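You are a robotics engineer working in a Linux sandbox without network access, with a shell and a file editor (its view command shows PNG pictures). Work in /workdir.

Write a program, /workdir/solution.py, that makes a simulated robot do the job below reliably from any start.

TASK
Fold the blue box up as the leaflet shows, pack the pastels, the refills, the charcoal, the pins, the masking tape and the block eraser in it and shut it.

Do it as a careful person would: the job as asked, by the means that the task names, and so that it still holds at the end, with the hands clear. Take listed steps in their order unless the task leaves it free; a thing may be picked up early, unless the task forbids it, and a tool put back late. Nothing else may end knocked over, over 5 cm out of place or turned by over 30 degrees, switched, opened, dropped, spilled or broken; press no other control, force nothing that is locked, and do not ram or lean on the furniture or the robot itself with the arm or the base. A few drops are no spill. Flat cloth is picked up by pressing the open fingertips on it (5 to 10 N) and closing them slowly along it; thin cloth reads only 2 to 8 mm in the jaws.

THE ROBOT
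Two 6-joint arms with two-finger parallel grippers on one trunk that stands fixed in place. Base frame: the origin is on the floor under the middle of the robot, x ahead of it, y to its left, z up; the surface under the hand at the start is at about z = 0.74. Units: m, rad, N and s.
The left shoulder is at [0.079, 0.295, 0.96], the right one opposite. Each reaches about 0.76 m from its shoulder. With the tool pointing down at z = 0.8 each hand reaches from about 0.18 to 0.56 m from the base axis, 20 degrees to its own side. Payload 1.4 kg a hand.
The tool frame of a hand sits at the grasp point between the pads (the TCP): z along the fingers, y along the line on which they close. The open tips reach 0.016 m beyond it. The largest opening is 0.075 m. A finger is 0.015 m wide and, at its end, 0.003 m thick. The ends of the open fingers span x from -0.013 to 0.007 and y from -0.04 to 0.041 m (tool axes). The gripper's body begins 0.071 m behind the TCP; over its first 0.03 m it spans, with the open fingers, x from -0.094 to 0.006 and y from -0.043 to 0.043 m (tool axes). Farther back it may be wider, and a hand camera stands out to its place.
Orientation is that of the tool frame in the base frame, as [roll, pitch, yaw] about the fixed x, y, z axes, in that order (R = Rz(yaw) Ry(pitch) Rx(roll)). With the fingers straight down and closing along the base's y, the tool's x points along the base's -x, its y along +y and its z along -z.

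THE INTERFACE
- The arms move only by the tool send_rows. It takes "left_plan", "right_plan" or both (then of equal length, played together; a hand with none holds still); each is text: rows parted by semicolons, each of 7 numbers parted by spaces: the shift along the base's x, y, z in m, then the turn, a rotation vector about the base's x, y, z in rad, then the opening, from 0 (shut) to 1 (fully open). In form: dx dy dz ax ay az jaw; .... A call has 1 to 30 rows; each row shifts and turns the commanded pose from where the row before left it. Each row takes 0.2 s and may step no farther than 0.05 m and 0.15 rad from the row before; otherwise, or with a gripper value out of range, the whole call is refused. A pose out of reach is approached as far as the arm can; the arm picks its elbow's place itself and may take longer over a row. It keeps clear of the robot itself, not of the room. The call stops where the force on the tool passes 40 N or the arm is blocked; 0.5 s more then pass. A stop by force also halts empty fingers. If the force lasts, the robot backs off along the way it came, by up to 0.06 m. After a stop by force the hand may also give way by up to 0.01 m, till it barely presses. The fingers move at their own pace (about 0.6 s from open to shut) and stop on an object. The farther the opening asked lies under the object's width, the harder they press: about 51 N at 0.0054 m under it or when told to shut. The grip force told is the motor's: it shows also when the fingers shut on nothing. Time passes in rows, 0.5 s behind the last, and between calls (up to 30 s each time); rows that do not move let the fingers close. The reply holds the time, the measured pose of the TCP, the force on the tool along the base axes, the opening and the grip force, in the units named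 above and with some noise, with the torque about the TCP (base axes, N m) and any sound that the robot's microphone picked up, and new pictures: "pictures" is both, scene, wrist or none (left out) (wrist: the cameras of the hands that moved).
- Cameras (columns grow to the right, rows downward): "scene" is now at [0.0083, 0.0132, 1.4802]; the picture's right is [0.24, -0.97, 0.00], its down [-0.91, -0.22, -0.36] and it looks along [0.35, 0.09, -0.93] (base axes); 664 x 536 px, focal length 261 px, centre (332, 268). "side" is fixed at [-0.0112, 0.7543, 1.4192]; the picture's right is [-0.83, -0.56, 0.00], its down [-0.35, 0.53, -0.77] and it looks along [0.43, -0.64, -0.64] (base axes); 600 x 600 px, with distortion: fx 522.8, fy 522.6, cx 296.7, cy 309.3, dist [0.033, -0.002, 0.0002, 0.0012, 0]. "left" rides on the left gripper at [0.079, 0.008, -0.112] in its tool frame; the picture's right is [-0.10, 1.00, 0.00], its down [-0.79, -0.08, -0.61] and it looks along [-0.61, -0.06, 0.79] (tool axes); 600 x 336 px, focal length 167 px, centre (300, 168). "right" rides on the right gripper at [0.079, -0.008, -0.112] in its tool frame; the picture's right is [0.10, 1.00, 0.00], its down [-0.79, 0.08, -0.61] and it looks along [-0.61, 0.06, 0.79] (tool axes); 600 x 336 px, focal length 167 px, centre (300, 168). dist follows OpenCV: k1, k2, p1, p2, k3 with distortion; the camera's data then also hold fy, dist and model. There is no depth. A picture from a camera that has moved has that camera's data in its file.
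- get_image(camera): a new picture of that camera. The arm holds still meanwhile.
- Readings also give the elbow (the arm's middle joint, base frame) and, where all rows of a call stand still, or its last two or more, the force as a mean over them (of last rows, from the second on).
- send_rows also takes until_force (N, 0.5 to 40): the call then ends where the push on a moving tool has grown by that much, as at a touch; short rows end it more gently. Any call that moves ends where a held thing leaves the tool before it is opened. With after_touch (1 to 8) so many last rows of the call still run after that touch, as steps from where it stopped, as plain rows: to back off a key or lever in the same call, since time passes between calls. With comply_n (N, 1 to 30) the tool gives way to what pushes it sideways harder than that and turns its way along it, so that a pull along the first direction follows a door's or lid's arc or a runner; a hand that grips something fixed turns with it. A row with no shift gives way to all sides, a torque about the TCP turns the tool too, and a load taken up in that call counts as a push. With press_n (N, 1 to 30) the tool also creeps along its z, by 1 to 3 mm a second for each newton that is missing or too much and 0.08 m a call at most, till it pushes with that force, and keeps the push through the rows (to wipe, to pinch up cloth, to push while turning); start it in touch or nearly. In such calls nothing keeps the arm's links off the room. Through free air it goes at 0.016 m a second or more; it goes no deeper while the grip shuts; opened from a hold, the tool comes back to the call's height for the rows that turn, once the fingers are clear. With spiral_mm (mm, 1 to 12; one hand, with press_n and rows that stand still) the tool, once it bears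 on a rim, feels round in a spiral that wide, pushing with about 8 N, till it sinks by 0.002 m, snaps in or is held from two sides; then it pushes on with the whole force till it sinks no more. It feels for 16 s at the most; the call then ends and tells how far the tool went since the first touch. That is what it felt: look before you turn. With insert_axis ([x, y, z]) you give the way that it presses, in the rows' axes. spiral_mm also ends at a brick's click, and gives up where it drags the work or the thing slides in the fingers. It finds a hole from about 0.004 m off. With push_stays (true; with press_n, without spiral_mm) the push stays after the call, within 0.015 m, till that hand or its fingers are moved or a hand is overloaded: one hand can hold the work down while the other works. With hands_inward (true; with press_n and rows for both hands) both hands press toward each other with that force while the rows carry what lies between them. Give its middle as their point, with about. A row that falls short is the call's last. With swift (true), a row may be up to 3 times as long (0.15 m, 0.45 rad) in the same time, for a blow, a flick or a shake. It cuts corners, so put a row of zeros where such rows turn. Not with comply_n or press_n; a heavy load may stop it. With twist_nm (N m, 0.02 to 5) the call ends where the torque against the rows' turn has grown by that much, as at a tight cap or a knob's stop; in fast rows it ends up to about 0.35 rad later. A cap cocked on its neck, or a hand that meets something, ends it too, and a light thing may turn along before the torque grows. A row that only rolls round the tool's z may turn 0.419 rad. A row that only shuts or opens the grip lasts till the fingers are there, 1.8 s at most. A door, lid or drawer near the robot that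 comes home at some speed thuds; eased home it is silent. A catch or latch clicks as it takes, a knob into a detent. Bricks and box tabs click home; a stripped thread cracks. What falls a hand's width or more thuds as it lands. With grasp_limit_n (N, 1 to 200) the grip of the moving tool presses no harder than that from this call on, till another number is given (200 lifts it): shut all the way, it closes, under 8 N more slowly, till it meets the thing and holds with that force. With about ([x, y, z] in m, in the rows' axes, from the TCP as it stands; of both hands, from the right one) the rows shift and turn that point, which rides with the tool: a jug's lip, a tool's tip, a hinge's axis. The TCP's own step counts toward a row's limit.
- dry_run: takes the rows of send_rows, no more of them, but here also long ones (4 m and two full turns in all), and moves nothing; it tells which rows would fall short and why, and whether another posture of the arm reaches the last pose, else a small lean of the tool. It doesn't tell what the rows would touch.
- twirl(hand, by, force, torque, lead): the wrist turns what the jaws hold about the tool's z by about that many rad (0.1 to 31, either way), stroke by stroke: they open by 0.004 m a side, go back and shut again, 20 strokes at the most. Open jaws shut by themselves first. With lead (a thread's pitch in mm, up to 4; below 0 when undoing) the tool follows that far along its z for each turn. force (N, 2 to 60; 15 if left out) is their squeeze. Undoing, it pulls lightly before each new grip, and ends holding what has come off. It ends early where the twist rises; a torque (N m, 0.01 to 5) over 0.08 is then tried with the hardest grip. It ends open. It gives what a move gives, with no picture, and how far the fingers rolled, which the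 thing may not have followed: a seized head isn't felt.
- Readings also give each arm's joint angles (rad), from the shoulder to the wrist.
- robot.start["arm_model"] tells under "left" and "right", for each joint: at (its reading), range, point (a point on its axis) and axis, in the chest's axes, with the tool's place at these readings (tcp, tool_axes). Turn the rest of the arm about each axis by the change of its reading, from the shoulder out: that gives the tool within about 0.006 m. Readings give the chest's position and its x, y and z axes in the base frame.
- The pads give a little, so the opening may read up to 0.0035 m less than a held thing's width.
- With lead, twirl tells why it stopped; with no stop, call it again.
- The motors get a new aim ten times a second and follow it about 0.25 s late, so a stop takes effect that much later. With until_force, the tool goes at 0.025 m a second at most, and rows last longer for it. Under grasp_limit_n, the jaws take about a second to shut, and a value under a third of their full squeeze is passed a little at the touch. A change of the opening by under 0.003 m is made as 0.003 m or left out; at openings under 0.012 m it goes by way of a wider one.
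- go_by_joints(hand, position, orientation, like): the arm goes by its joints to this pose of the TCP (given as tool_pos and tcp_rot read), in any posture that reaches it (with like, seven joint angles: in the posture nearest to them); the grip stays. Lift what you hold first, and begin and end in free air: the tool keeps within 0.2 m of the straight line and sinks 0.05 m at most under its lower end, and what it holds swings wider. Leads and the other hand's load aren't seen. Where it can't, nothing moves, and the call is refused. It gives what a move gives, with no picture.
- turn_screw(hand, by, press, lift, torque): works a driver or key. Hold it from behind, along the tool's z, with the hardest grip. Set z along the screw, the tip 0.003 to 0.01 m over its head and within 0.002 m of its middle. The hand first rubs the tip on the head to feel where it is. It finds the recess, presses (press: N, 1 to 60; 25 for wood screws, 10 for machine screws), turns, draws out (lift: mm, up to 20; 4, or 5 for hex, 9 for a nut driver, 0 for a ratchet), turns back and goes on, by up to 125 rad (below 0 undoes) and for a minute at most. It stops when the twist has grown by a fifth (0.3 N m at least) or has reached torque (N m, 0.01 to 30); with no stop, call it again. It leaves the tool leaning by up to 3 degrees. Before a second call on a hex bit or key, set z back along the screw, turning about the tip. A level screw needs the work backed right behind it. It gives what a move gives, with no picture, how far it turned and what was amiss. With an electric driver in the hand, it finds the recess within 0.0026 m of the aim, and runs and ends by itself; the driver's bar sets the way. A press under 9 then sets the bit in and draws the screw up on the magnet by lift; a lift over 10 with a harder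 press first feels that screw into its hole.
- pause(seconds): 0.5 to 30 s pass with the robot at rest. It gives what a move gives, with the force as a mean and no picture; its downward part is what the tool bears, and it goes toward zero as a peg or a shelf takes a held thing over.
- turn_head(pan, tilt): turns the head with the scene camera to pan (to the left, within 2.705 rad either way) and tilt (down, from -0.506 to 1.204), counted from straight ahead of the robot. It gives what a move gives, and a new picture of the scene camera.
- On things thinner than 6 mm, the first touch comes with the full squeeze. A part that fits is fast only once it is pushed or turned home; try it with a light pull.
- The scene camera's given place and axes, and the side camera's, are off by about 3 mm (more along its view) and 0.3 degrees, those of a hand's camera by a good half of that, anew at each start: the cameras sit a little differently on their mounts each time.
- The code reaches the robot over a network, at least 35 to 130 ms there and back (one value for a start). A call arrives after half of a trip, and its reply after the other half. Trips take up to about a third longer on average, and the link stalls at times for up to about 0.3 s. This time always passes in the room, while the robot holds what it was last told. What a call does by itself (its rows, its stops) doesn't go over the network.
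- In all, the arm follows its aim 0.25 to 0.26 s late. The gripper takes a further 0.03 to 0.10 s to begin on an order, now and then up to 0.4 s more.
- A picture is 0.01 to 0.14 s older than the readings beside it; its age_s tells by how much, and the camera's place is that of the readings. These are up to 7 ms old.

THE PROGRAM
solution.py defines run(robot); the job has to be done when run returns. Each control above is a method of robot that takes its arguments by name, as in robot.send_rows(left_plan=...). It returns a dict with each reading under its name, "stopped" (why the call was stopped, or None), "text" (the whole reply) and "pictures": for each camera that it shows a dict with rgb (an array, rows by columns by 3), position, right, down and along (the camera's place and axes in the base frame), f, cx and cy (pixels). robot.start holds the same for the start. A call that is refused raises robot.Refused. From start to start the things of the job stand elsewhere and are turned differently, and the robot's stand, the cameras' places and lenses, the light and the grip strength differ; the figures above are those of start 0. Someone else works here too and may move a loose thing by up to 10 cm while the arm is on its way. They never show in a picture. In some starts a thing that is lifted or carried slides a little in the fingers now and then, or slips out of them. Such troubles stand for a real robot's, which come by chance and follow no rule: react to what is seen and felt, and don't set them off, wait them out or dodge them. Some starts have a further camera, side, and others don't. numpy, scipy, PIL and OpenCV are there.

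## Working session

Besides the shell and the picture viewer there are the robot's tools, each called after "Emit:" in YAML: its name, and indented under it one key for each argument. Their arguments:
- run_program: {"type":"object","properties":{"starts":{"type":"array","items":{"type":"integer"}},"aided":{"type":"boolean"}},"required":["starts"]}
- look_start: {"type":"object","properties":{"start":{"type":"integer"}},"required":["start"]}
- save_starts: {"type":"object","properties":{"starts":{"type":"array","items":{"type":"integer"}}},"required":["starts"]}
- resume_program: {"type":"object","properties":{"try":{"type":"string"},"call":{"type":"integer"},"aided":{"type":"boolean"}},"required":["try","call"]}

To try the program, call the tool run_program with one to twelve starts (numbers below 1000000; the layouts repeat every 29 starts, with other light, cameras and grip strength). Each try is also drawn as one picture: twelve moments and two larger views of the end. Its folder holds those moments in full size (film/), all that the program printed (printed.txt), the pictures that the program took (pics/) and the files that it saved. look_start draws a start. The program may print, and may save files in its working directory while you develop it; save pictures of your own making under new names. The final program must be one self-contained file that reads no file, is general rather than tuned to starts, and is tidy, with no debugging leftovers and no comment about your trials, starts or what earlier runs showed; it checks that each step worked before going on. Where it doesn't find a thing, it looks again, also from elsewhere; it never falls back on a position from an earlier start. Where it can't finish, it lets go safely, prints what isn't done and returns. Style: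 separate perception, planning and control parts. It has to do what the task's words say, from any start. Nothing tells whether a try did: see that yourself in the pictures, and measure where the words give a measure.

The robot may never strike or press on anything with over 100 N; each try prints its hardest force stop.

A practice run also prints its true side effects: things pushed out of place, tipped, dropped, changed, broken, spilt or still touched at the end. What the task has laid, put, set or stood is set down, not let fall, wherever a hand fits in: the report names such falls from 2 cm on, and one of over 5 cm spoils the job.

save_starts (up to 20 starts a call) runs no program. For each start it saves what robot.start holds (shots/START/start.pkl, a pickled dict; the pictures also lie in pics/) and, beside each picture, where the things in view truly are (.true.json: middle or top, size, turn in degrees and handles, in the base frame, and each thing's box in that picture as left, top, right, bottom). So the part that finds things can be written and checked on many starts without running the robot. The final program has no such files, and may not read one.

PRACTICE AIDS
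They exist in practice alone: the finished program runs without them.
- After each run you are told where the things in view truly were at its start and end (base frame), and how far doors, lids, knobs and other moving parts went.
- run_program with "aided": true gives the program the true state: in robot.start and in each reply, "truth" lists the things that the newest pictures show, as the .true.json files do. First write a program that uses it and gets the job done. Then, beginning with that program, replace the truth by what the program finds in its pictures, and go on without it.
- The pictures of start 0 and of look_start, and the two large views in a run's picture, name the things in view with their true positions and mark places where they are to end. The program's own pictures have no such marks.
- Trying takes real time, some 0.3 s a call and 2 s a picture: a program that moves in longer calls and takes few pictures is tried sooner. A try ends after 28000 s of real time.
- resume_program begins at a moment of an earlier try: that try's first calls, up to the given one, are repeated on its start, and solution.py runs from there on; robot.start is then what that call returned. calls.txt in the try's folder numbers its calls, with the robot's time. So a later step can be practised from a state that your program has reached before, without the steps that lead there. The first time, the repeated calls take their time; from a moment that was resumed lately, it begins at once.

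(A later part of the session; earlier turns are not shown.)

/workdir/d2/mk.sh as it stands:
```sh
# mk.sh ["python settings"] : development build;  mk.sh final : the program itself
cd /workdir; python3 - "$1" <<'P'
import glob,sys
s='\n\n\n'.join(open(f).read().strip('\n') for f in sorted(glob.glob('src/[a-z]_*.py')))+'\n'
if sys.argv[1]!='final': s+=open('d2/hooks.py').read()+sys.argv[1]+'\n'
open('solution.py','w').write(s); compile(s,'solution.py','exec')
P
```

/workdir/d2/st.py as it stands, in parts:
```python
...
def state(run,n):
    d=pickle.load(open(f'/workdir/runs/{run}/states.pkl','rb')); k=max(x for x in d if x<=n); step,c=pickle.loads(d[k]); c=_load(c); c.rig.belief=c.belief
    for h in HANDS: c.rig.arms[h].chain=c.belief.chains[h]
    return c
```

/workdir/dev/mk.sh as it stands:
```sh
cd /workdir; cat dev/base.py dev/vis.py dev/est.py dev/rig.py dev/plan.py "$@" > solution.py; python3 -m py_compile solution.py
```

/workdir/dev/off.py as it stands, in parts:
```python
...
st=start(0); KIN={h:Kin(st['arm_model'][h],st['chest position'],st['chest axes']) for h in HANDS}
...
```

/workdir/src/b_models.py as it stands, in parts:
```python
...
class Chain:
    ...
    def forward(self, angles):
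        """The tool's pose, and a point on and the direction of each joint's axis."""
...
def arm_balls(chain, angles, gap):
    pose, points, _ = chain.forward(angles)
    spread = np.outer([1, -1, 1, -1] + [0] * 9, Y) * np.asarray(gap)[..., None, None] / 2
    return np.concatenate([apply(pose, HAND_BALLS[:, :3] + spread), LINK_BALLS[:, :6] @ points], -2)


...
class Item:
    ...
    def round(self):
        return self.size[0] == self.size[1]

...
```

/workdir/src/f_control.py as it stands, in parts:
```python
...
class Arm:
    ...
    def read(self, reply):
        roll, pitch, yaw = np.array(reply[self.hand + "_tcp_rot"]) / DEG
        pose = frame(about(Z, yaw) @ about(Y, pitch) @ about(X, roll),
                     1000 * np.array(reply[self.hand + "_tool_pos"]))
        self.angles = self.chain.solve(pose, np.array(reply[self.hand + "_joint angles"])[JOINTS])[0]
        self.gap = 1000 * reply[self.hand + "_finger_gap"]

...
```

View /workdir/tmp/w.png

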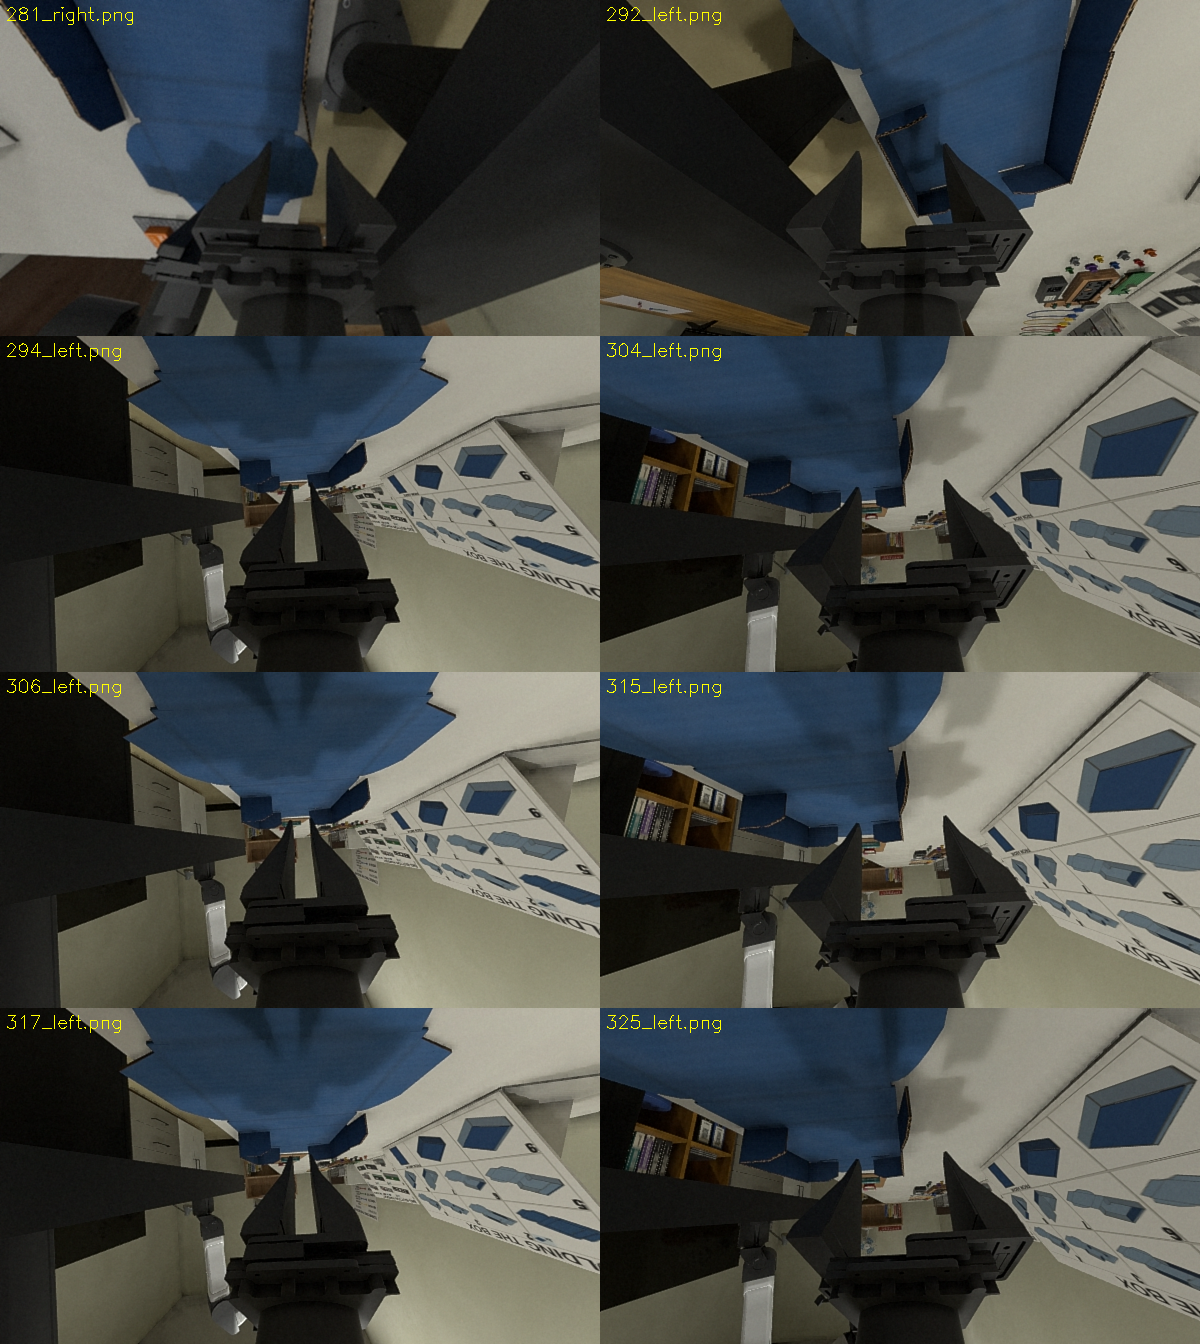

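```bash
cd /workdir; bash d2/mk.sh "AID=False; UNTIL=7" && python3 -c "import solution" && echo ok; cat src/f_control.py; sed -n '/^class Planner/,$p' src/e_planning.py
```

```text
ok
# ======================================================================================
# Control
# ======================================================================================

class Trouble(Exception):
    """An attempt that has to be broken off."""


class Slipped(Trouble):
    """What the fingers held has left them."""


class Arm:
    """Turns wanted joint angles and loads into rows, allowing for friction, sag and softness."""
    PLAY = np.array([1, 4, 1, 9, 8.5, 9]) / 1000                # rad that friction holds back
    STIFFNESS = np.array([200, 350, 250, 19, 10.5, 9]) * 1000   # N mm per rad

    def __init__(self, hand, chain, reply):
        self.hand, self.chain, self.sag = hand, chain, np.zeros(6)
        self.read(reply)
        self.opening = min(self.gap, OPEN)
        self.anchor()

    def read(self, reply):
        roll, pitch, yaw = np.array(reply[self.hand + "_tcp_rot"]) / DEG
        pose = frame(about(Z, yaw) @ about(Y, pitch) @ about(X, roll),
                     1000 * np.array(reply[self.hand + "_tool_pos"]))
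        self.angles = self.chain.solve(pose, np.array(reply[self.hand + "_joint angles"])[JOINTS])[0]
        self.gap = 1000 * reply[self.hand + "_finger_gap"]

    def anchor(self, commanded=None):
        """Go on from where the arm is; a stop has made that its commanded pose."""
        self.wanted = self.expected = self.aimed = self.angles
        self.commanded = self.chain.forward(self.angles)[0] if commanded is None else commanded
        self.goal, self.wrench = None, np.zeros(6)

    def take_back(self, rows, remark):
        """The call ended in the first of these rows; the remark tells by how much that fell short."""
        short, pose = re.search(r"short by ([\d.]+) m and ([\d.]+) rad", remark), self.commanded
        size = length(rows[0][:3]) + 0.2 * length(rows[0][3:6]) + 1e-9
        share = min((float(short[1]) + 0.2 * float(short[2])) / size, 1) if short else 0
        for row in [share * rows[0], *rows[1:]][::-1]:
            pose = twisted(-np.r_[1000 * row[:3], row[3:6]], pose[:3, 3]) @ pose
        self.anchor(pose)

    def learn_sag(self, trust):
        """For an arm at rest in free air.  Part of each miss is chance."""
        self.sag = self.sag + trust * (self.expected - self.angles)
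        self.expected = self.angles

    def row(self, angles, opening, wrench):
        lead = angles - self.expected
        self.aimed = np.where(abs(lead) > 3e-4,
                              angles + self.sag + self.PLAY * np.clip(lead / 0.0015, -1, 1), self.aimed)
        self.expected = np.clip(self.expected, self.aimed - self.sag - self.PLAY,
                                self.aimed - self.sag + self.PLAY)
        loaded = self.aimed + self.chain.jacobian(angles)[1].T @ wrench / self.STIFFNESS
        command = self.chain.forward(np.clip(loaded, self.chain.low + 0.002, self.chain.high - 0.002))[0]
        step = difference(command, self.commanded)
        self.wanted, self.commanded, self.opening, self.wrench = angles, command, opening, wrench
        return np.r_[step[:3] / 1000, step[3:], np.clip(opening / OPEN, 0, 1)]


class Rig:
    """Moves the hands to where they should truly be.  All waypoints are in the base frame."""

    def __init__(self, robot):
        self.robot = robot
        self.belief = Belief({hand: Chain(robot.start, hand) for hand in HANDS})
        self.arms = {hand: Arm(hand, self.belief.chains[hand], robot.start) for hand in HANDS}
        self.clicks = 0

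    def call(self, control, **arguments):
        try:
            reply = getattr(self.robot, control)(**arguments)
        except self.robot.Refused as refusal:
            raise Trouble(f"{control} was refused: {refusal}") from None
        if "left_tool_pos" in reply:
            for arm in self.arms.values():
                arm.read(reply)
        self.clicks += str(reply.get("heard", "")).count("click")
        return reply

    def postures(self):
        return {hand: (arm.angles, arm.gap) for hand, arm in self.arms.items()}

    def tool(self, hand):
        return self.belief.tool_pose(hand, self.arms[hand].angles)

    def aim(self, hand):
        arm = self.arms[hand]
        return self.belief.tool_pose(hand, arm.wanted) if arm.goal is None else arm.goal

    def here(self, hand):
        return Waypoint(self.aim(hand), self.arms[hand].opening)

    def readings_for(self, hand, pose, near=None):
        if near is None:
            near = self.belief.true_chain(hand).solve(pose)[0]
        angles, miss = self.belief.readings_for(hand, pose, near)
        if miss > 6:
            raise Trouble(f"out of the {hand} hand's reach")
        return angles

    def move(self, paths, step=35, turn=0.11, dwell=0, sudden=False, **options):
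        """Straight from waypoint to waypoint.  Sudden: the fingers get their opening at once."""
        tracks = {hand: [] for hand in paths}
        last = {hand: (self.aim(hand), self.arms[hand].opening, self.arms[hand].wrench) for hand in paths}
        for stage in zip(*paths.values()):
            count = 1
            for hand, end in zip(paths, stage):
                way = difference(end.pose, last[hand][0])
                count = max(count, int(np.ceil(max(length(way[:3]) / step, length(way[3:]) / turn,
                                                   length(end.force - last[hand][2][:3]) / 8) - 1e-6)))
            for hand, end in zip(paths, stage):
                pose, gap, wrench = last[hand]
                gap = end.gap if sudden else gap
                for share in np.arange(1, count + 1) / count:
                    near = tracks[hand][-1][0] if tracks[hand] else self.arms[hand].wanted
                    tracks[hand].append((self.readings_for(hand, blend(pose, end.pose, share), near),
                                         gap + share * (end.gap - gap), wrench + share * (end.wrench - wrench)))
                last[hand] = (end.pose, end.gap, end.wrench)
        self._play(tracks, dwell, **options)
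        for hand in paths:
            self.arms[hand].goal = last[hand][0]

    def swing(self, routes, goals, **options):
        """From node to node of each route by the joints, through free air."""
        tracks = {}
        for hand, nodes in routes.items():
            legs = zip([self.arms[hand].wanted] + nodes, nodes)
            tracks[hand] = [(angles, goals[hand].gap, np.zeros(6)) for a, b in legs
                            for angles in np.linspace(a, b, int(abs(b - a).max() / 0.09) + 2)[1:]]
        count = max(map(len, tracks.values()))
        self._play({hand: track + track[-1:] * (count - len(track)) for hand, track in tracks.items()},
                   2, **options)
        for hand in routes:
            self.arms[hand].goal = goals[hand].pose
            self.arms[hand].learn_sag(0.6)

    def settle(self, hand):
        """Nudge a hand in free air if it is not where it should be."""
        for _ in range(2):
            self.arms[hand].learn_sag(0.5)
            if length(apply(self.tool(hand), TIP) - apply(self.aim(hand), TIP)) <= 2:
                break
            self.move({hand: [self.here(hand)]}, dwell=1)

    def _play(self, tracks, dwell, carrying=False, **options):
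        stages = list(zip(*tracks.values()))
        stages += stages[-1:] * dwell
        while stages:
            rows, owners = [], []
            for index, stage in enumerate(stages):
                steps = np.array([self.arms[hand].row(*point) for hand, point in zip(tracks, stage)])
                parts = int(max(length(steps[:, :3]).max() / 0.0495, length(steps[:, 3:6]).max() / 0.149)) + 1
                steps[:, :6] /= parts
                rows += [steps] * parts
                owners += [index] * parts
            done = self._send(list(tracks), rows, carrying, options)
            stages = stages[owners[done] + 1:] if done < len(rows) else []

    def _send(self, hands, rows, carrying, options):
        """The number of rows that ran.  Card that springs out of the fingers is no trouble."""
        for first in range(0, len(rows), 30):
            plans = {hand + "_plan": "; ".join(" ".join(f"{value:.5f}" for value in row[k])
                                               for row in rows[first:first + 30])
                     for k, hand in enumerate(hands)}
            reply = self.call("send_rows", **plans, **options)
            remarks = {hand: str(reply[key]) for hand in hands for key in reply
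                       if key.startswith(hand + " hand out of reach")}
            reason = reply["stopped"] or "; ".join(remarks.values())
            if not reason:
                continue
            row = re.search(r"row (\d+)", reason)
            last = min(first + int(row[1]) - 1, len(rows) - 1) if row else first
            for k, hand in enumerate(hands):
                if reply["stopped"]:
                    self.arms[hand].anchor()
                else:
                    self.arms[hand].take_back([row[k] for row in rows[last:]], remarks.get(hand, ""))
            if "left the tool" not in reason:
                raise Trouble(reason)
            if carrying:
                raise Slipped(reason)
            return last
        return len(rows)

class Planner:
    """Chooses where the box lies, which hand does what, and how the arms get there."""
    STATION = np.array([375, -75, 0])

    def __init__(self, belief, ground):
        self.chains = {hand: belief.true_chain(hand) for hand in HANDS}
        self.as_read, self.box, self.ground = belief.chains, belief.box, ground

    def _reach(self, hand, poses, gaps):
        """The room that an arm has at each of these poses, and its balls as the robot's own guard sees them."""
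        angles, miss = self.chains[hand].solve(poses)
        balls = arm_balls(self.as_read[hand], angles, gaps)
        room = np.minimum(150 * self.chains[hand].slack(angles), off_trunk(balls) + 4)
        return np.where(miss < 0.5, room, NO_ROOM), balls

    def arrange(self, ways, shapes=(), spots=(), press=0, moves=0):
        """The best of these ways, with a hold on one of the spots if there are any.

        The more often the box has been moved for it, the less room will do.
        """
        best = self._best([self.box], [None], [0], ways, shapes, spots, press)
        if best.room - self._hazard(ways[0], self.box.pose[None])[0] >= (12, 7, 3, -np.inf)[moves]:
            return best
        moved = self._best(*self._places(), ways, shapes, spots, press)
        return max(best, moved, key=lambda plan: plan.score)

    def _best(self, boxes, grips, costs, ways, shapes, spots, press):
        best = Plan()
        if not boxes:
            return best
        places = np.array([box.pose for box in boxes])
        rooms, balls = zip(*(self._room_of(way, places) for way in ways))
        rooms = np.minimum(rooms, AMPLE)
        charges = np.add.outer([way.cost for way in ways], costs + self._hazard(ways[0], places))
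        holds = self._holds(spots, press, shapes) if len(spots) else None
        reached = {}
        for flat in np.argsort(charges - rooms, axis=None)[:400]:
            w, p = np.unravel_index(flat, rooms.shape)
            room, hold, charge = rooms[w, p], None, charges[w, p]
            if room - charge <= best.score:
                break
            if holds:
                key = (OTHER[ways[w].hand], p)
                if key not in reached:
                    reached[key] = self._reach_holds(key[0], places[p], holds, shapes)
                own, own_balls, index = reached[key]
                if not len(index):
                    continue
                own = np.minimum(own, apart(own_balls[:, None], balls[w][p]).min(1) - 12).clip(None, room)
                choice = np.argmax(own - holds[1][index])
                room, hold, charge = own[choice], holds[0][index[choice]], charge + holds[1][index[choice]]
            if room - charge > best.score:
                best = Plan(room - charge, room, boxes[p], ways[w], hold, grips[p])
        return best

    @cached_property
    def _outline(self):
        """Points of the box that are low enough to meet other things."""
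        points = mark_places(self.box.placed(0, 0, 0), np.arange(0, len(MARK_PANEL), 3))[0] - TABLE * Z
        return points[points[:, 2] < 24]

    def _hazard(self, way, places):
        """By how much the box would push other things, or stand out over the table's edge."""
        ends = places @ frame(origin=way.drift())
        push = 4 - self.ground.room(apply(ends, self._outline)).min(1)
        return push.clip(0) + (self.ground.edge + 40 - ends[:, 0, 3]).clip(0)

    def _room_of(self, way, places):
        poses, gaps = poses_of(way.keys())
        room, balls = self._reach(way.hand, places[:, None] @ poses, gaps)
        if way.partner_keys():
            others, other_gaps = poses_of(way.partner_keys())
            other, other_balls = self._reach(OTHER[way.hand], places[:, None] @ others, other_gaps)
            room = np.min([room, other, apart(balls, other_balls) - 6], axis=0)
        room = room.min(1)
        points = np.vstack([apply(pose, finger_points(gap, side, (0, 20)))
                            for pose, gap in zip(poses, gaps) for side in (1, -1)])
        for low, spare in ((points[points[:, 2] < 8], 8), (points[points[:, 2] < 26], 24)):
            room = np.minimum(room, self.ground.room(apply(places, low)).min(1, initial=AMPLE) + spare)
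        footing, brinks = (apply(places, points)[..., 0] - self.ground.edge
                           for points in (way.footing(), way.brinks()))
        return np.c_[room, 1.5 * np.c_[footing, abs(brinks)] - 6].min(1), balls

    @staticmethod
    def _holds(spots, press, shapes):
        """Waypoints that press on the spots, what each costs, and its room among the panels."""
        choices = lattice(range(len(spots)), range(-140, 141, 14), (0, 12, 22, 32, 42, 51))
        holds = [hand_at(np.r_[spots[int(k)], CARD], yaw, tilt, 0, 15, -press * Z, TIP_CORNER)
                 for k, yaw, tilt in choices]
        room = 2 * off_card(apply(poses_of(holds)[0], hand_points(15)), slabs(shapes)) + 4
        keep = room > 8
        return list(itertools.compress(holds, keep)), (choices @ [0.4, 0, 0.05])[keep], room[keep]

    def _reach_holds(self, hand, place, holds, shapes):
        poses = poses_of(holds[0])[0]
        room, balls = self._reach(hand, place @ poses, 15)
        index = np.flatnonzero((room > 4) & (apply(place @ poses, TIP)[:, 0] > self.ground.edge + 15))
        if not len(index):
            return room[index], balls[index], index
        above = self._reach(hand, frame(origin=HOVER * Z) @ place @ poses[index], 15)[0]
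        links = off_card(apply(invert(place), balls[index, 8:]), slabs(shapes), RADII[8:])
        rooms = [room[index], holds[2][index], above + 6, 2 * links + 4, off_trunk(balls[index]) - 5]
        return np.min(rooms, axis=0), balls[index], index

    def _places(self):
        """Where the box can be slid to: the boxes, the grips for it, and what each costs."""
        here = np.array([self.box.x, self.box.y, self.box.yaw])
        places = lattice(range(335, 476, 10), range(-195, 76, 15), range(-40, 41, 8))
        places = places[places[:, 0] > self.ground.edge + 65]
        least = min(10, self.ground.room(apply(self.box.pose, self._outline)).min())
        tight = np.zeros(len(places))
        for share in (1, 0.5, 0.25, 0.75, 0.12):
            poses = np.array([self.box.placed(*(here + share * (place - here))).pose for place in places])
            points = apply(poses.reshape(-1, 4, 4), self._outline)
            tight = np.maximum(tight, (10 if share == 1 else least) - self.ground.room(points).min(1))
            keep = (tight < 10) & (points[..., 0].max(1) < self.ground.limit + 5)
            places, tight = places[keep], tight[keep]
        boxes = [self.box.placed(*place) for place in places]
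        poses = np.array([box.pose for box in [self.box] + boxes])
        grips = [grip for grip in grips_to_slide(self.box) if self._room_of(grip, poses[:1])[0][0] > 4]
        if not grips or not boxes:
            return [], [], []
        rooms = np.array([self._room_of(grip, poses)[0] for grip in grips])
        rooms = np.minimum(rooms[:, 1:], rooms[:, :1]).clip(None, AMPLE)
        choice = (rooms - [[grip.cost] for grip in grips]).argmax(0)
        costs = 3 + 1.2 * tight + length((places - self.STATION) * [1, 1, 3]) / 25
        good = np.flatnonzero(rooms[choice, np.arange(len(boxes))] > 4)
        return [boxes[k] for k in good], [grips[choice[k]] for k in good], costs[good]

    def stows(self, item, spots):
        """The ways to put an item in its slot, each with its best grasp.  Spots: of all, in the box frame."""
        found = slabs([self.box.angles]) + [
            (invert(spot), other.size[2] / 2 * Z, np.array(other.size) / 2)
            for other, spot in spots.items() if other != item]
        turns = range(0, 360, 30 if item.round else 90 if item.size[0] < OPEN - 18 else 180)
        ways = []
        for hand in HANDS:
            grasps = self._grasps(hand, item, spots[item], turns, found)
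            for turn, tilt in lattice(turns, (0, 10, 20, 30)):
                fitting = [(grasp.cost + (grasp.tilt - tilt) ** 2 / 80, k) for k, grasp in enumerate(grasps)
                           if (item.round or (grasp.turn - turn) % 180 == 0) and abs(grasp.tilt - tilt) <= 30]
                if fitting:
                    cost, best = min(fitting)
                    way = Stow(hand, cost, grasps[best], turn, tilt)
                    ways.append(replace(way, cost=cost + 3 * max(5 - off_things(way.pose(), found), 0)))
        return sorted(ways, key=lambda way: way.cost)[:30]

    def _grasps(self, hand, item, spot, turns, found):
        rolls = [0] if item.round else [0, *lattice((1, -1), (4, 8, 12, 15, 18, 21)).prod(1)]
        grasps = [Grasp(hand, abs(tilt) / 8 + abs(roll) / 2 + (22 - spare) / 3, item, spot, turn, tilt, roll, spare)
                  for turn, tilt, roll, spare in lattice(turns, (-20, -10, 0, 10, 20, 28, 35), rolls, (22, 10))]
        poses, gaps = poses_of([key for grasp in grasps for key in grasp.keys()])
        rooms = self._reach(hand, self.box.pose @ poses, gaps)[0].reshape(-1, 2).min(1)
        usable = []
        for grasp, room in zip(itertools.compress(grasps, rooms > 3), rooms[rooms > 3]):
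            free = off_things(grasp.pose(grasp.spare), found)
            if free > 1.5:
                usable.append(replace(grasp, cost=grasp.cost + max(12 - room, 0) / 2 + 2 * max(7 - free, 0)))
        return usable

    def route(self, hand, postures, goal, gap):
        """Joint angles by way of which an arm gets to a goal through free air."""
        chain, start = self.chains[hand], postures[hand][0]
        other = arm_balls(self.as_read[OTHER[hand]], *postures[OTHER[hand]])
        found, body = slabs([self.box.angles]), hand_points(max(gap, postures[hand][1]))
        to_box, parked = invert(self.box.pose), chain.solve(PARKED[hand].pose)[0]

        def room(angles):
            points, balls = apply(to_box @ chain.forward(angles)[0], body), arm_balls(self.as_read[hand], angles, gap)
            return np.min([off_card(points, found), off_card(apply(to_box, balls[:, 8:]), found, RADII[8:]),
                           points[..., 2].min(-1) - 25, off_trunk(balls), apart(balls, other) - 8,
                           200 * chain.slack(angles) + 5])

        def raised(angles, by):
            return chain.solve(frame(origin=by * Z) @ chain.forward(angles)[0], angles)[0]

        def worth(nodes):
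            path = np.vstack([np.linspace(a, b, 14) for a, b in zip([start] + nodes, nodes)])
            return min(room(path) + 2, room(np.array([start, goal])), AMPLE) - len(nodes)

        lifts = [([], [])] + [([raised(start, by)], [raised(goal, by)]) for by in (50, 110)]
        return max((up + via + down + [goal] for via in ([], [parked]) for up, down in lifts), key=worth)

    def overlooks(self, x, y):
        """For each hand that can: (hand, waypoint) from which a place on the table shows."""
        found, results, target = slabs([self.box.angles]), [], np.array([x, y, TABLE + HOVER + 25])
        for hand, chain in self.chains.items():
            points = [hand_at(target, chain.bearing(target), tilt, gap=OPEN) for tilt in (0, 15, 30)]
            poses = poses_of(points)[0]
            usable = ((self._reach(hand, poses, OPEN)[0] > 10)
                      & (off_card(apply(invert(self.box.pose) @ poses, hand_points(OPEN)), found) > 15))
            results += [(hand, waypoint) for waypoint in itertools.compress(points, usable)][:1]
        return results

    def lookouts(self, names, cameras):
        """For each hand that can: (worth, hand, waypoint) from which the creases' angles show best."""
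        columns = [3 + CREASES.index(name) for name in names]
        carried = np.flatnonzero(CARRIED[MARK_PANEL][:, np.array(columns) - 3].any(1))
        target = mark_places(self.box, carried)[0].mean(0)
        found, to_box, results = slabs([self.box.angles]), invert(self.box.pose), []
        for hand, (camera, free) in cameras.items():
            chain = self.chains[hand]
            choices = lattice((-50, -25, 0, 25, 50), (0, 20, 40), (45, 85))
            points = [hand_at(target, chain.bearing(target) + turn, tilt, gap=OPEN, at=(12, 0, TIP[2] + off))
                      for turn, tilt, off in choices]
            points = [w.shifted(z=max(0, TABLE + HOVER - apply(w.pose, TIP)[2])) for w in points]
            poses = poses_of(points)[0]
            usable = ((self._reach(hand, poses, OPEN)[0] > 12)
                      & (off_card(apply(to_box @ poses, hand_points(OPEN)), found) > 20))
            ranked = []
            for waypoint in itertools.compress(points, usable):
                seeing = replace(camera, pose=waypoint.pose @ camera.pose)
                marks = visible_marks(seeing, free, self.box)
                slopes = mark_slopes(seeing, self.box, marks.index, marks.normal)[2][:, columns]
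                ranked.append((np.log((slopes ** 2).sum(0) + 0.01).mean(), hand, waypoint))
            results += [max(ranked, key=lambda entry: entry[0])] if ranked else []
        return sorted(results, key=lambda entry: -entry[0])
```

Emit:
run_program:
  starts: [204]
  aided: true

```text
start 204: the program ran to its end; ended at 551 s after 250 calls; force stops 0; side effects: none; picture: runs/119_start204/film.png
truly, at the start (base frame, m): blue box middle [0.463, -0.062, 0.741], turned 42.0 degrees; pastels middle [0.514, 0.29, 0.753], turned 92.0 degrees; blue box inside top [0.462, -0.06, 0.743], turned 42.0 degrees; refills middle [0.359, -0.353, 0.753], turned 174.0 degrees; charcoal middle [0.429, 0.293, 0.753], turned 82.0 degrees; pins middle [0.344, -0.437, 0.753], turned 164.0 degrees; masking tape middle [0.344, 0.295, 0.754], turned 91.0 degrees; block eraser middle [0.329, -0.52, 0.753], turned 173.0 degrees; blue box left front ear middle [0.44, -0.216, 0.741], turned to -0.0 degrees (shut 90.0, open 0.0); blue box left side middle [0.373, -0.141, 0.741], turned to 0.0 degrees (shut 90.0, open 0.0); blue box left lid wing middle [0.253, 0.01, 0.741], turned to 0.0 degrees (shut 90.0, open 0.0); blue box lid middle [0.337, 0.081, 0.741], turned to -0.0 degrees (shut 90.0, open 0.0); cork pad middle [0.344, -0.437, 0.742], turned 170.0 degrees; blue box lid flap middle [0.279, 0.147, 0.741], turned to 0.0 degrees (shut 90.0, open 0.0); blue box front wall middle [0.528, -0.135, 0.741], turned to -0.0 degrees (shut 90.0, open 0.0); blue box left back ear middle [0.309, -0.069, 0.741], turned to 0.0 degrees (shut 90.0, open 0.0)
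truly, at the end (base frame, m): blue box middle [0.371, -0.092, 0.742], turned 1.0 degrees; pastels middle [0.52, 0.295, 0.753], turned 91.0 degrees; blue box inside top [0.371, -0.091, 0.743], turned 1.0 degrees; refills middle [0.359, -0.353, 0.753], turned 174.0 degrees; charcoal middle [0.435, 0.298, 0.753], turned 81.0 degrees; pins middle [0.344, -0.437, 0.753], turned 164.0 degrees; masking tape middle [0.351, 0.302, 0.754], turned 90.0 degrees; block eraser middle [0.329, -0.52, 0.753], turned 173.0 degrees; cork pad middle [0.344, -0.437, 0.742], turned 170.0 degrees; felt pad middle [0.435, 0.298, 0.742], turned 88.0 degrees; blue box inner wall middle [0.372, -0.243, 0.742], turned to -0.0 degrees (shut 90.0, open 0.0); blue box wall top middle [0.372, -0.217, 0.742], turned to 0.2 degrees (shut 90.0, open 0.0); blue box left front ear middle [0.303, -0.167, 0.766], turned to 83.4 degrees (shut 90.0, open 0.0); blue box front wall middle [0.372, -0.19, 0.742], turned to 0.4 degrees (shut 90.0, open 0.0); blue box lid flap middle [0.368, 0.186, 0.742], turned to 0.1 degrees (shut 90.0, open 0.0); blue box right front ear middle [0.44, -0.165, 0.766], turned to 83.9 degrees (shut 90.0, open 0.0)
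truly, parts that move: blue box left front ear turns from 90 (shut) to 0 (open) degrees: -0 at the start, -26.1 to 144.9 on the way, 83.4 at the end; blue box left side turns from 90 (shut) to 0 (open) degrees: 0 at the start, 0 to 147.3 on the way, 87.3 at the end; blue box left lid wing turns from 90 (shut) to 0 (open) degrees: 0 at the start, 0 to 0.3 on the way, 0.3 at the end; blue box lid turns from 90 (shut) to 0 (open) degrees: -0 at the start, -0.2 to 1.7 on the way, 0.7 at the end; blue box lid flap turns from 90 (shut) to 0 (open) degrees: 0 at the start, 0 to 0.1 on the way, 0.1 at the end; blue box front wall turns from 90 (shut) to 0 (open) degrees: -0 at the start, -0 to 0.4 on the way, 0.4 at the end; blue box left back ear turns from 90 (shut) to 0 (open) degrees: 0 at the start, -26.6 to 157 on the way, 90.7 at the end; blue box right lid wing turns from 90 (shut) to 0 (open) degrees: 0 at the start, 0 to 0.3 on the way, 0.3 at the end
| 0@12 pi:16 sw:89 | 1@87 pi:14 sw:84 sw:87 | 2@144 <l:85 | 3@150 <l:88 | 4@152 tu:83 | 5@171 tu:83 | 6@190 tu:90 | 7@208 tu:87 tu:88 | END@249 t=551 cpu=23
```

```bash
cd /workdir; cat > solution.py <<'P'
def run(robot):
    s=robot.start
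    print(s['text'][:1500])
    r=robot.get_image(camera='scene')
    for t in r.get('truth',[]):
        if 'blue box' in t['name']: print(t['name'],t.get('now'),t['centre'] if t['name']=='blue box' else '',end='; ')
P
sed -n '/^class Chain/,/^def arm_balls/p' src/b_models.py; sed -n '/def absorb_touch/,/^    def /p' src/c_perception.py; sed -n 1,68p src/e_planning.py
```

```text
class Chain:
    """Kinematics of one arm, as its motors read; for one posture or for a stack of them."""
    base = np.eye(4)

    def __init__(self, start, hand):
        model = start["arm_model"][hand]
        chest = frame(np.array(start["chest axes"]).T, 1000 * np.array(start["chest position"]))
        self.zero = np.array(model["at"])[JOINTS]
        self.low, self.high = np.array(model["range"])[JOINTS].T
        self.points = apply(chest, 1000 * np.array(model["point"])[JOINTS])
        axes = np.array(model["axis"])[JOINTS] @ chest[:3, :3].T
        self.axes = axes / length(axes)[:, None]
        self.screws = np.zeros((6, 4, 4))
        self.screws[:, :3, :3] = np.cross(np.eye(3), self.axes[:, None])
        self.screws[:, :3, 3] = np.cross(self.points, self.axes)
        turn = rotation(rotation_vector(chest[:3, :3] @ np.array(model["tool_axes"]).T @ DOWN))
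        self.tool = frame(turn @ DOWN, apply(chest, 1000 * np.array(model["tcp"])))

    def forward(self, angles):
        """The tool's pose, and a point on and the direction of each joint's axis."""
        turns = (angles - self.zero)[..., None, None]
        links = (np.eye(4) + np.sin(turns) * self.screws
                 + (1 - np.cos(turns)) * (self.screws @ self.screws))
        links[..., 0, :, :] = self.base @ links[..., 0, :, :]
        for joint in range(1, 6):
            links[..., joint, :, :] = links[..., joint - 1, :, :] @ links[..., joint, :, :]
        points, axes = (np.einsum("...jab,jb->...ja", links[..., :3, :3], vectors)
                        for vectors in (self.points, self.axes))
        return links[..., 5, :, :] @ self.tool, points + links[..., :3, 3], axes

    def jacobian(self, angles):
        pose, points, axes = self.forward(angles)
        sweeps = np.cross(axes, pose[..., None, :3, 3] - points)
        return pose, np.concatenate([sweeps, axes], -1).swapaxes(-1, -2)

    def bearing(self, points):
        return heading(points - self.points[0])

    def solve(self, goal, angles=None, rounds=10):
        """The joint angles nearest to a pose, and by how much they miss it."""
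        if angles is None:
            bearing = self.bearing(apply(goal, [-44, 0, -167]))
            angles = np.tile([0, 0.7, 1.5, 0.6, 1.57, 0], bearing.shape + (1,))
            swivel = wrap(bearing - self.bearing(self.points[3])) * DEG
            angles[..., 0] = self.zero[0] + swivel * self.axes[0, 2]
        weights = np.array([1, 1, 1, 200, 200, 200])
        for _ in range(rounds):
            pose, jacobian = self.jacobian(angles)
            error = weights * difference(goal, pose)
            if length(error).max() < 0.02:
                break
            rows = jacobian.swapaxes(-1, -2) * weights
            step = np.linalg.solve(rows @ rows.swapaxes(-1, -2) + 20 * np.eye(6),
                                   rows @ error[..., None])[..., 0]
            step *= 0.5 / np.maximum(abs(step).max(-1, keepdims=True), 0.5)
            angles = np.clip(angles + step, self.low, self.high)
        return angles, length(error)

    def slack(self, angles):
        """The way left to a joint's stop or to the stretched elbow."""
        return np.minimum(np.minimum(angles - self.low, self.high - angles).min(-1),
                          angles[..., 2] - 0.58)


# The arm as balls.  On the hand: x, y, z and radius in the tool frame, the first four
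# riding on the fingers.  On the links: shares of the joints' points, and radius.
HAND_BALLS = np.array([
    [-7, -23, -5, 13], [1, 6, 2, 6], [-4, 7, -51, 8], [-5, 15, -26, 14], [-76, 50, -66, 4],
    [-76, -50, -66, 4], [-5, 40, -68, 10], [-6, -44, -60, 11], [-63, 4, -93, 26],
    [-40, -7, -135, 32], [80, 0, -119, 30], [29, -5, -121, 14], [-52, 5, -184, 36]], float)
LINK_BALLS = np.array([
    [0, 0, 1, 0, 0, 0, 53], [0, 0, 0, 1, 0, 0, 50], [0, 0, .33, .67, 0, 0, 39],
    [0, 0, .67, .33, 0, 0, 44], [0, 0, 0, 0, 1, 0, 47], [0, 0, 0, .5, .5, 0, 50],
    [0, .25, .75, 0, 0, 0, 55], [0, .5, .5, 0, 0, 0, 55], [0, .75, .25, 0, 0, 0, 55]])
RADII = np.r_[HAND_BALLS[:, 3], LINK_BALLS[:, 6]]
PALM = lattice(np.linspace(-94, 6, 6), np.linspace(-43, 43, 5), [-71, -101])
HAND_BODY = np.r_[PALM, lattice([30, 60, 80, 98], [-22, 0, 22], [-100, -135]),
                  lattice([-79, -44, -9], [-35, 0, 35], [-130, -165])]


def finger_points(gap, side, heights=(8, 20, 32, 44, 58, 72)):
    """Points on one finger (tool frame), at these distances from its tip."""
    return np.array([[x, side * (gap / 2 + y), TIP[2] - height] for height in heights
                     for x in (-9 - 0.45 * height, -1.5, 6) for y in (0, 3 + 0.28 * height)])


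def hand_points(gap):
    return np.r_[HAND_BODY, finger_points(gap, 1), finger_points(gap, -1)]


def arm_balls(chain, angles, gap):
    def absorb_touch(self, hand, angles, at, height):
        """Take in the height that a point of the tool has at these readings."""
        pose, lift = self.tool_pose(hand, angles), self.PARTS[hand].start + 32
        link = np.zeros((1, len(self.mean)))
        link[0, self.PARTS[hand]] = np.r_[Z, np.cross(pose[:3, :3] @ at, Z)] @ self._effects(hand, angles)
        self.cover[lift, lift] += 1.5 ** 2
        self._update(link, link @ self.mean + height - apply(pose, at)[2], 1.0)


def as_box(values):
    return Box(*values[:3], dict(zip(CREASES, values[3:])))


@dataclass
class Camera:
    pose: np.ndarray
    focal: float
    centre: np.ndarray
    shape: tuple

    def pixels(self, points):
# ======================================================================================
# Planning
# ======================================================================================

class Waypoint(NamedTuple):
    """A pose of the tool, its opening, and the load that its point `at` puts on the work."""
    pose: np.ndarray
    gap: float
    force: np.ndarray = ZERO
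    at: np.ndarray = TIP
    moment: np.ndarray = ZERO

    def shifted(self, u=0, v=0, z=0):
        return Waypoint(frame(origin=(u, v, z)) @ self.pose, self.gap, at=self.at)

    def opened(self, gap):
        return self._replace(gap=gap)

    def on(self, box):
        """From the box frame to the base frame."""
        turn = box.pose[:3, :3]
        return self._replace(pose=box.pose @ self.pose, force=turn @ self.force,
                             moment=turn @ self.moment)

    @property
    def wrench(self):
        return np.r_[self.force, np.cross(self.pose[:3, :3] @ self.at, self.force) + self.moment]


def hand_at(point, yaw=0, tilt=0, roll=0, gap=0, force=ZERO, at=TIP, moment=ZERO):
    """The tool with its point `at` on a point; the fingers lean by tilt toward the yaw."""
    turn, at = about(Z, yaw) @ about(Y, -tilt) @ about(X, roll) @ DOWN, np.array(at, float)
    return Waypoint(frame(turn, point - turn @ at), gap, np.array(force, float), at, moment)


PARKED = {hand: Waypoint(frame(DOWN, (250, 450 * SIDE[hand], 1000)), OPEN) for hand in HANDS}
HOVER = 72          # height from which the fingertips come down, over the walls


# ---- the ways to do each fold, in the box frame --------------------------------------

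@dataclass
class Way:
    """One way to do a step.  Its cost is in mm of clearance that it is worth giving up."""
    hand: str
    cost: float

    def keys(self):
        """Waypoints that stand for the whole motion."""
        raise NotImplementedError

    def partner_keys(self):
        """What the other hand does meanwhile, key by key."""
        return []

    def footing(self):
        """Points that need the table under them."""
        return np.empty((0, 3))

    def brinks(self):
        """Points that may be over the table or beyond it, but not right at its edge."""
        return np.empty((0, 3))

    def drift(self):
        """How far the box slides over the table meanwhile."""
        return ZERO
```

Emit:
resume_program:
  try: "118_start204"
  call: 257
  aided: true

```text
start 204: the program ran to its end; ended at 558 s after 1 calls; force stops 1, the hardest at 46 N; side effects: set tape is still touched; picture: runs/120_start204/film.png
truly, at the start (base frame, m): blue box middle [0.463, -0.062, 0.741], turned 42.0 degrees; pastels middle [0.514, 0.29, 0.753], turned 92.0 degrees; blue box inside top [0.462, -0.06, 0.743], turned 42.0 degrees; refills middle [0.359, -0.353, 0.753], turned 174.0 degrees; charcoal middle [0.429, 0.293, 0.753], turned 82.0 degrees; pins middle [0.344, -0.437, 0.753], turned 164.0 degrees; masking tape middle [0.344, 0.295, 0.754], turned 91.0 degrees; block eraser middle [0.329, -0.52, 0.753], turned 173.0 degrees; blue box left front ear middle [0.44, -0.216, 0.741], turned to -0.0 degrees (shut 90.0, open 0.0); blue box left side middle [0.373, -0.141, 0.741], turned to 0.0 degrees (shut 90.0, open 0.0); blue box left lid wing middle [0.253, 0.01, 0.741], turned to 0.0 degrees (shut 90.0, open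 0.0); blue box lid middle [0.337, 0.081, 0.741], turned to -0.0 degrees (shut 90.0, open 0.0); cork pad middle [0.344, -0.437, 0.742], turned 170.0 degrees; blue box lid flap middle [0.279, 0.147, 0.741], turned to 0.0 degrees (shut 90.0, open 0.0); blue box front wall middle [0.528, -0.135, 0.741], turned to -0.0 degrees (shut 90.0, open 0.0); blue box left back ear middle [0.309, -0.069, 0.741], turned to 0.0 degrees (shut 90.0, open 0.0)
truly, at the end (base frame, m): blue box middle [0.366, -0.095, 0.742], turned 1.0 degrees; pastels middle [0.515, 0.29, 0.753], turned 92.0 degrees; blue box inside top [0.366, -0.093, 0.743], turned 1.0 degrees; refills middle [0.359, -0.353, 0.753], turned 174.0 degrees; charcoal middle [0.43, 0.293, 0.753], turned 82.0 degrees; pins middle [0.344, -0.437, 0.753], turned 164.0 degrees; masking tape middle [0.345, 0.296, 0.754], turned 92.0 degrees; block eraser middle [0.329, -0.52, 0.753], turned 173.0 degrees; blue box lid middle [0.362, 0.095, 0.741], turned to 0.1 degrees (shut 90.0, open 0.0); blue box lid flap middle [0.36, 0.183, 0.742], turned to 0.1 degrees (shut 90.0, open 0.0); blue box right lid wing middle [0.472, 0.101, 0.742], turned to 0.3 degrees (shut 90.0, open 0.0); blue box left lid wing middle [0.252, 0.096, 0.742], turned to 0.3 degrees (shut 90.0, open 0.0); blue box back wall middle [0.364, 0.003, 0.742], turned to -0.1 degrees (shut 90.0, open 0.0); blue box right back ear middle [0.466, 0.004, 0.765], turned to -10.9 degrees (shut 90.0, open 0.0); felt pad middle [0.43, 0.293, 0.742], turned 88.0 degrees; blue box left back ear middle [0.295, -0.026, 0.765], turned to 90.6 degrees (shut 90.0, open 0.0)
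truly, parts that move: blue box left front ear turns from 90 (shut) to 0 (open) degrees: -0 at the start, -35.6 to 145.4 on the way, 83.8 at the end; blue box left side turns from 90 (shut) to 0 (open) degrees: 0 at the start, 0 to 150.2 on the way, 89.9 at the end; blue box left lid wing turns from 90 (shut) to 0 (open) degrees: 0 at the start, 0 to 0.3 on the way, 0.3 at the end; blue box lid turns from 90 (shut) to 0 (open) degrees: -0 at the start, -0.1 to 0.8 on the way, 0.1 at the end; blue box lid flap turns from 90 (shut) to 0 (open) degrees: 0 at the start, 0 to 0.2 on the way, 0.1 at the end; blue box front wall turns from 90 (shut) to 0 (open) degrees: -0 at the start, -0 to 0.5 on the way, 0.1 at the end; blue box left back ear turns from 90 (shut) to 0 (open) degrees: 0 at the start, -36.2 to 156.6 on the way, 90.6 at the end; blue box right lid wing turns from 90 (shut) to 0 (open) degrees: 0 at the start, 0 to 0.3 on the way, 0.3 at the end
time_s: 558.2
left_tool_pos: [0.3667, 0.1391, 0.7528]
left_tcp_rot: [-3.04, 0.831, 1.815]
left_ft_force: [-2.6, -0.7, 15.6]
left_wrist_torque: [2.15, 0.17, 0.05]
left_finger_gap: 0.0154
left_grip_force: 0.1
left_joint angles: [0.22, 0.55, 0.0, 2.313, -0.061, 0.792, -1.011]
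left_elbow: [0.214, 0.2661, 1.1852]
right_tool_pos: [0.2499, -0.4595, 1.0045]
right_tcp_rot: [-3.096, 0.021, -3.103]
right_ft_force: [-0.1, 0.2, -0.5]
right_wrist_torque: [0.0, -0.03, -0.02]
right_finger_gap: 0.075
right_grip_force: 0.0
right_joint angles: [-0.579, 0.0, 0.0, 1.724, 1.374, 1.597, -0.618]
right_elbow: [0.0771, -0.3111, 1.2239]
left joints allow a turn about the tool's z of: [1.047, -3.316]
chest position: [0.0, -0.0002, 0.9599]
chest axes: [[1.0, 0.0, 0.0002], [0.0, 1.0, 0.0002], [-0.0002, -0.0002, 1.0]]
head pan, tilt: [0.002, 1.101]
stops so far: 1, the hardest at 46 N
stopped in row 2 (left hand): the force on the tool passed its limit at 46 N (the readings are from after the stop); the commanded pose is now the measured one
blue box None [0.366, -0.095, 0.742]; blue box inside None ; blue box lid 0.1 ; blue box lid flap 0.1 ; blue box right lid wing 0.3 ; blue box left lid wing 0.3 ; blue box back wall -0.1 ; blue box right back ear -10.9 ; blue box left back ear 90.6 ;
```

```bash
cd /workdir; bash d2/mk.sh "AID=False" ; cat d2/st.py; sed -n '/^def arm_balls/,/^$/p' src/b_models.py; sed -n '/^class Ground/,/^def survey_ground/p' src/c_perception.py; sed -n '/^def survey_ground/,/^def /p' src/c_perception.py; grep -n "hold " runs/119_start204/trace.txt | cut -c1-150
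cat > tmp/t1.py <<'P'
import sys; sys.path.insert(0,'/workdir'); exec(open('/workdir/d2/st.py').read())
import numpy as np, solution as S
c=state('119_start204',208)
ch=c.belief.chains['left']; q=np.array([0.22, 0.55, 0.0, 2.313, -0.061, 0.792, -1.011])[S.JOINTS]
b=S.arm_balls(ch,q,15); np.set_printoptions(suppress=True,precision=0)
print(np.c_[b,S.RADII,b[:,2]-S.RADII-740]); print(ch.forward(q)[1]); print(ch.forward(q)[2].round(2)*100)
P
python3 tmp/t1.py
```

```text
exec(open('/workdir/d2/off.py').read()); exec(open('/workdir/d2/hooks.py').read().split("def _dump")[0].split("_call=Rig.call")[0])
_h=open('/workdir/d2/hooks.py').read(); exec(_h[_h.index('def _load'):_h.index('_STATES={}')])
def state(run,n):
    d=pickle.load(open(f'/workdir/runs/{run}/states.pkl','rb')); k=max(x for x in d if x<=n); step,c=pickle.loads(d[k]); c=_load(c); c.rig.belief=c.belief
    for h in HANDS: c.rig.arms[h].chain=c.belief.chains[h]
    return c
def arm_balls(chain, angles, gap):
    pose, points, _ = chain.forward(angles)
    spread = np.outer([1, -1, 1, -1] + [0] * 9, Y) * np.asarray(gap)[..., None, None] / 2
    return np.concatenate([apply(pose, HAND_BALLS[:, :3] + spread), LINK_BALLS[:, :6] @ points], -2)

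class Ground:
    """Where the box may lie."""
    edge: float             # x of the table's near edge
    limit: float            # x up to which the blank lay, so that nothing stands in the way
    distance: np.ndarray    # on the map: how far it is to the next other thing

    def room(self, points):
        rows = np.rint((points[..., 0] - MAP_X[0]) / MAP_STEP).astype(int)
        columns = np.rint((points[..., 1] - MAP_Y[0]) / MAP_STEP).astype(int)
        return self.distance[rows.clip(0, len(MAP_X) - 1), columns.clip(0, len(MAP_Y) - 1)]

    def level(self, point):
        """The height at which a thing lies: on a pad, or else on the box or the table."""
        return TABLE + (5 if self.room(point) < 0 else 2)


def signed_distance(taken):
    outside, inside = (cv2.distanceTransform(mask, cv2.DIST_L2, 5) for mask in (1 - taken, taken))
    return MAP_STEP * (outside - inside + taken - 0.5)


def survey_ground(view, box):
def survey_ground(view, box):
    colour = from_above(view.colour, view.camera, MAP_X, MAP_Y, TABLE + 2)
    card = from_above(render(view.camera, box, 1)[0], view.camera, MAP_X, MAP_Y, TABLE + 2) > 0.2
    card = cv2.dilate(card.astype(np.uint8), np.ones((5, 5), np.uint8))
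    bare = (colour.min(2) > 0.55) & (np.ptp(colour, axis=2) < 0.2 * colour.max(2))
    taken = cv2.morphologyEx((~bare & (card == 0)).astype(np.uint8), cv2.MORPH_OPEN, np.ones((3, 3)))
    ahead = abs(MAP_Y - box.y) < 300
    bright = cv2.erode((bare & (colour.min(2) > 0.72)).astype(np.uint8), np.ones((3, 3)))
    edge = np.percentile(MAP_X[bright[:, ahead].argmax(0)], 30) - MAP_STEP
    taken[MAP_X < edge + 12] = 0
    return Ground(edge, box.corners()[:, 0].max(), signed_distance(taken))
21:#62 Sweep near room 20 hand=right cost=1 offset=-36 sense=1 tilt=0 peak=155  hold 0,150 
34:#99 Sweep far room 20 hand=right cost=1 offset=36 sense=1 tilt=0 peak=155  hold 0,150 
41:#120 Sweep far room 20 hand=right cost=1 offset=36 sense=1 tilt=0 peak=160  hold 0,150 
58:#152 EarTurn near front ear room 20 hand=right cost=0 first=0 peak=146  hold 0,150 
65:#171 EarTurn far front ear room 20 hand=right cost=0 first=0 peak=146  hold 0,150 
72:#190 EarTurn near back ear room 20 hand=right cost=0 first=0 peak=157  hold 0,220 
79:#208 EarTurn far back ear room 20 hand=right cost=2 first=16 peak=157  hold 0,220 
86:#228 EarTurn far back ear room 20 hand=right cost=0 first=87 peak=164  hold 0,220 
[[ 352.  136.  762.   13.    9.]
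 [ 365.  138.  750.    6.    4.]
 [ 377.  176.  788.    8.   40.]
 [ 372.  156.  773.   14.   19.]
 [ 423.  146.  849.    4.  105.]
 [ 324.  130.  856.    4.  112.]
 [ 401.  193.  799.   10.   49.]
 [ 319.  172.  800.   11.   49.]
 [ 373.  167.  861.   26.   95.]
 [ 355.  211.  873.   32.  101.]
 [ 344.  279.  773.   30.    3.]
 [ 347.  246.  812.   14.   58.]
 [ 365.  242.  914.   36.  138.]
 [ 214.  265. 1185.   53.  392.]
 [ 336.  238.  966.   50.  176.]
 [ 296.  247. 1038.   39.  259.]
 [ 255.  256. 1113.   44.  329.]
 [ 397.  225.  909.   47.  122.]
 [ 367.  231.  938.   50.  148.]
 [ 181.  273. 1129.   55.  334.]
 [ 147.  281. 1072.   55.  277.]
 [ 113.  288. 1016.   55.  221.]]
[[  60.  300.  919.]
 [  80.  296.  960.]
 [ 214.  265. 1185.]
 [ 336.  238.  966.]
 [ 397.  225.  909.]
 [ 363.  207.  872.]]
[[   0.    0. -100.]
 [  22.   98.   -0.]
 [  22.   98.    0.]
 [  22.   98.    0.]
 [  92.  -21.   33.]
 [  -8.   74.   67.]]
```

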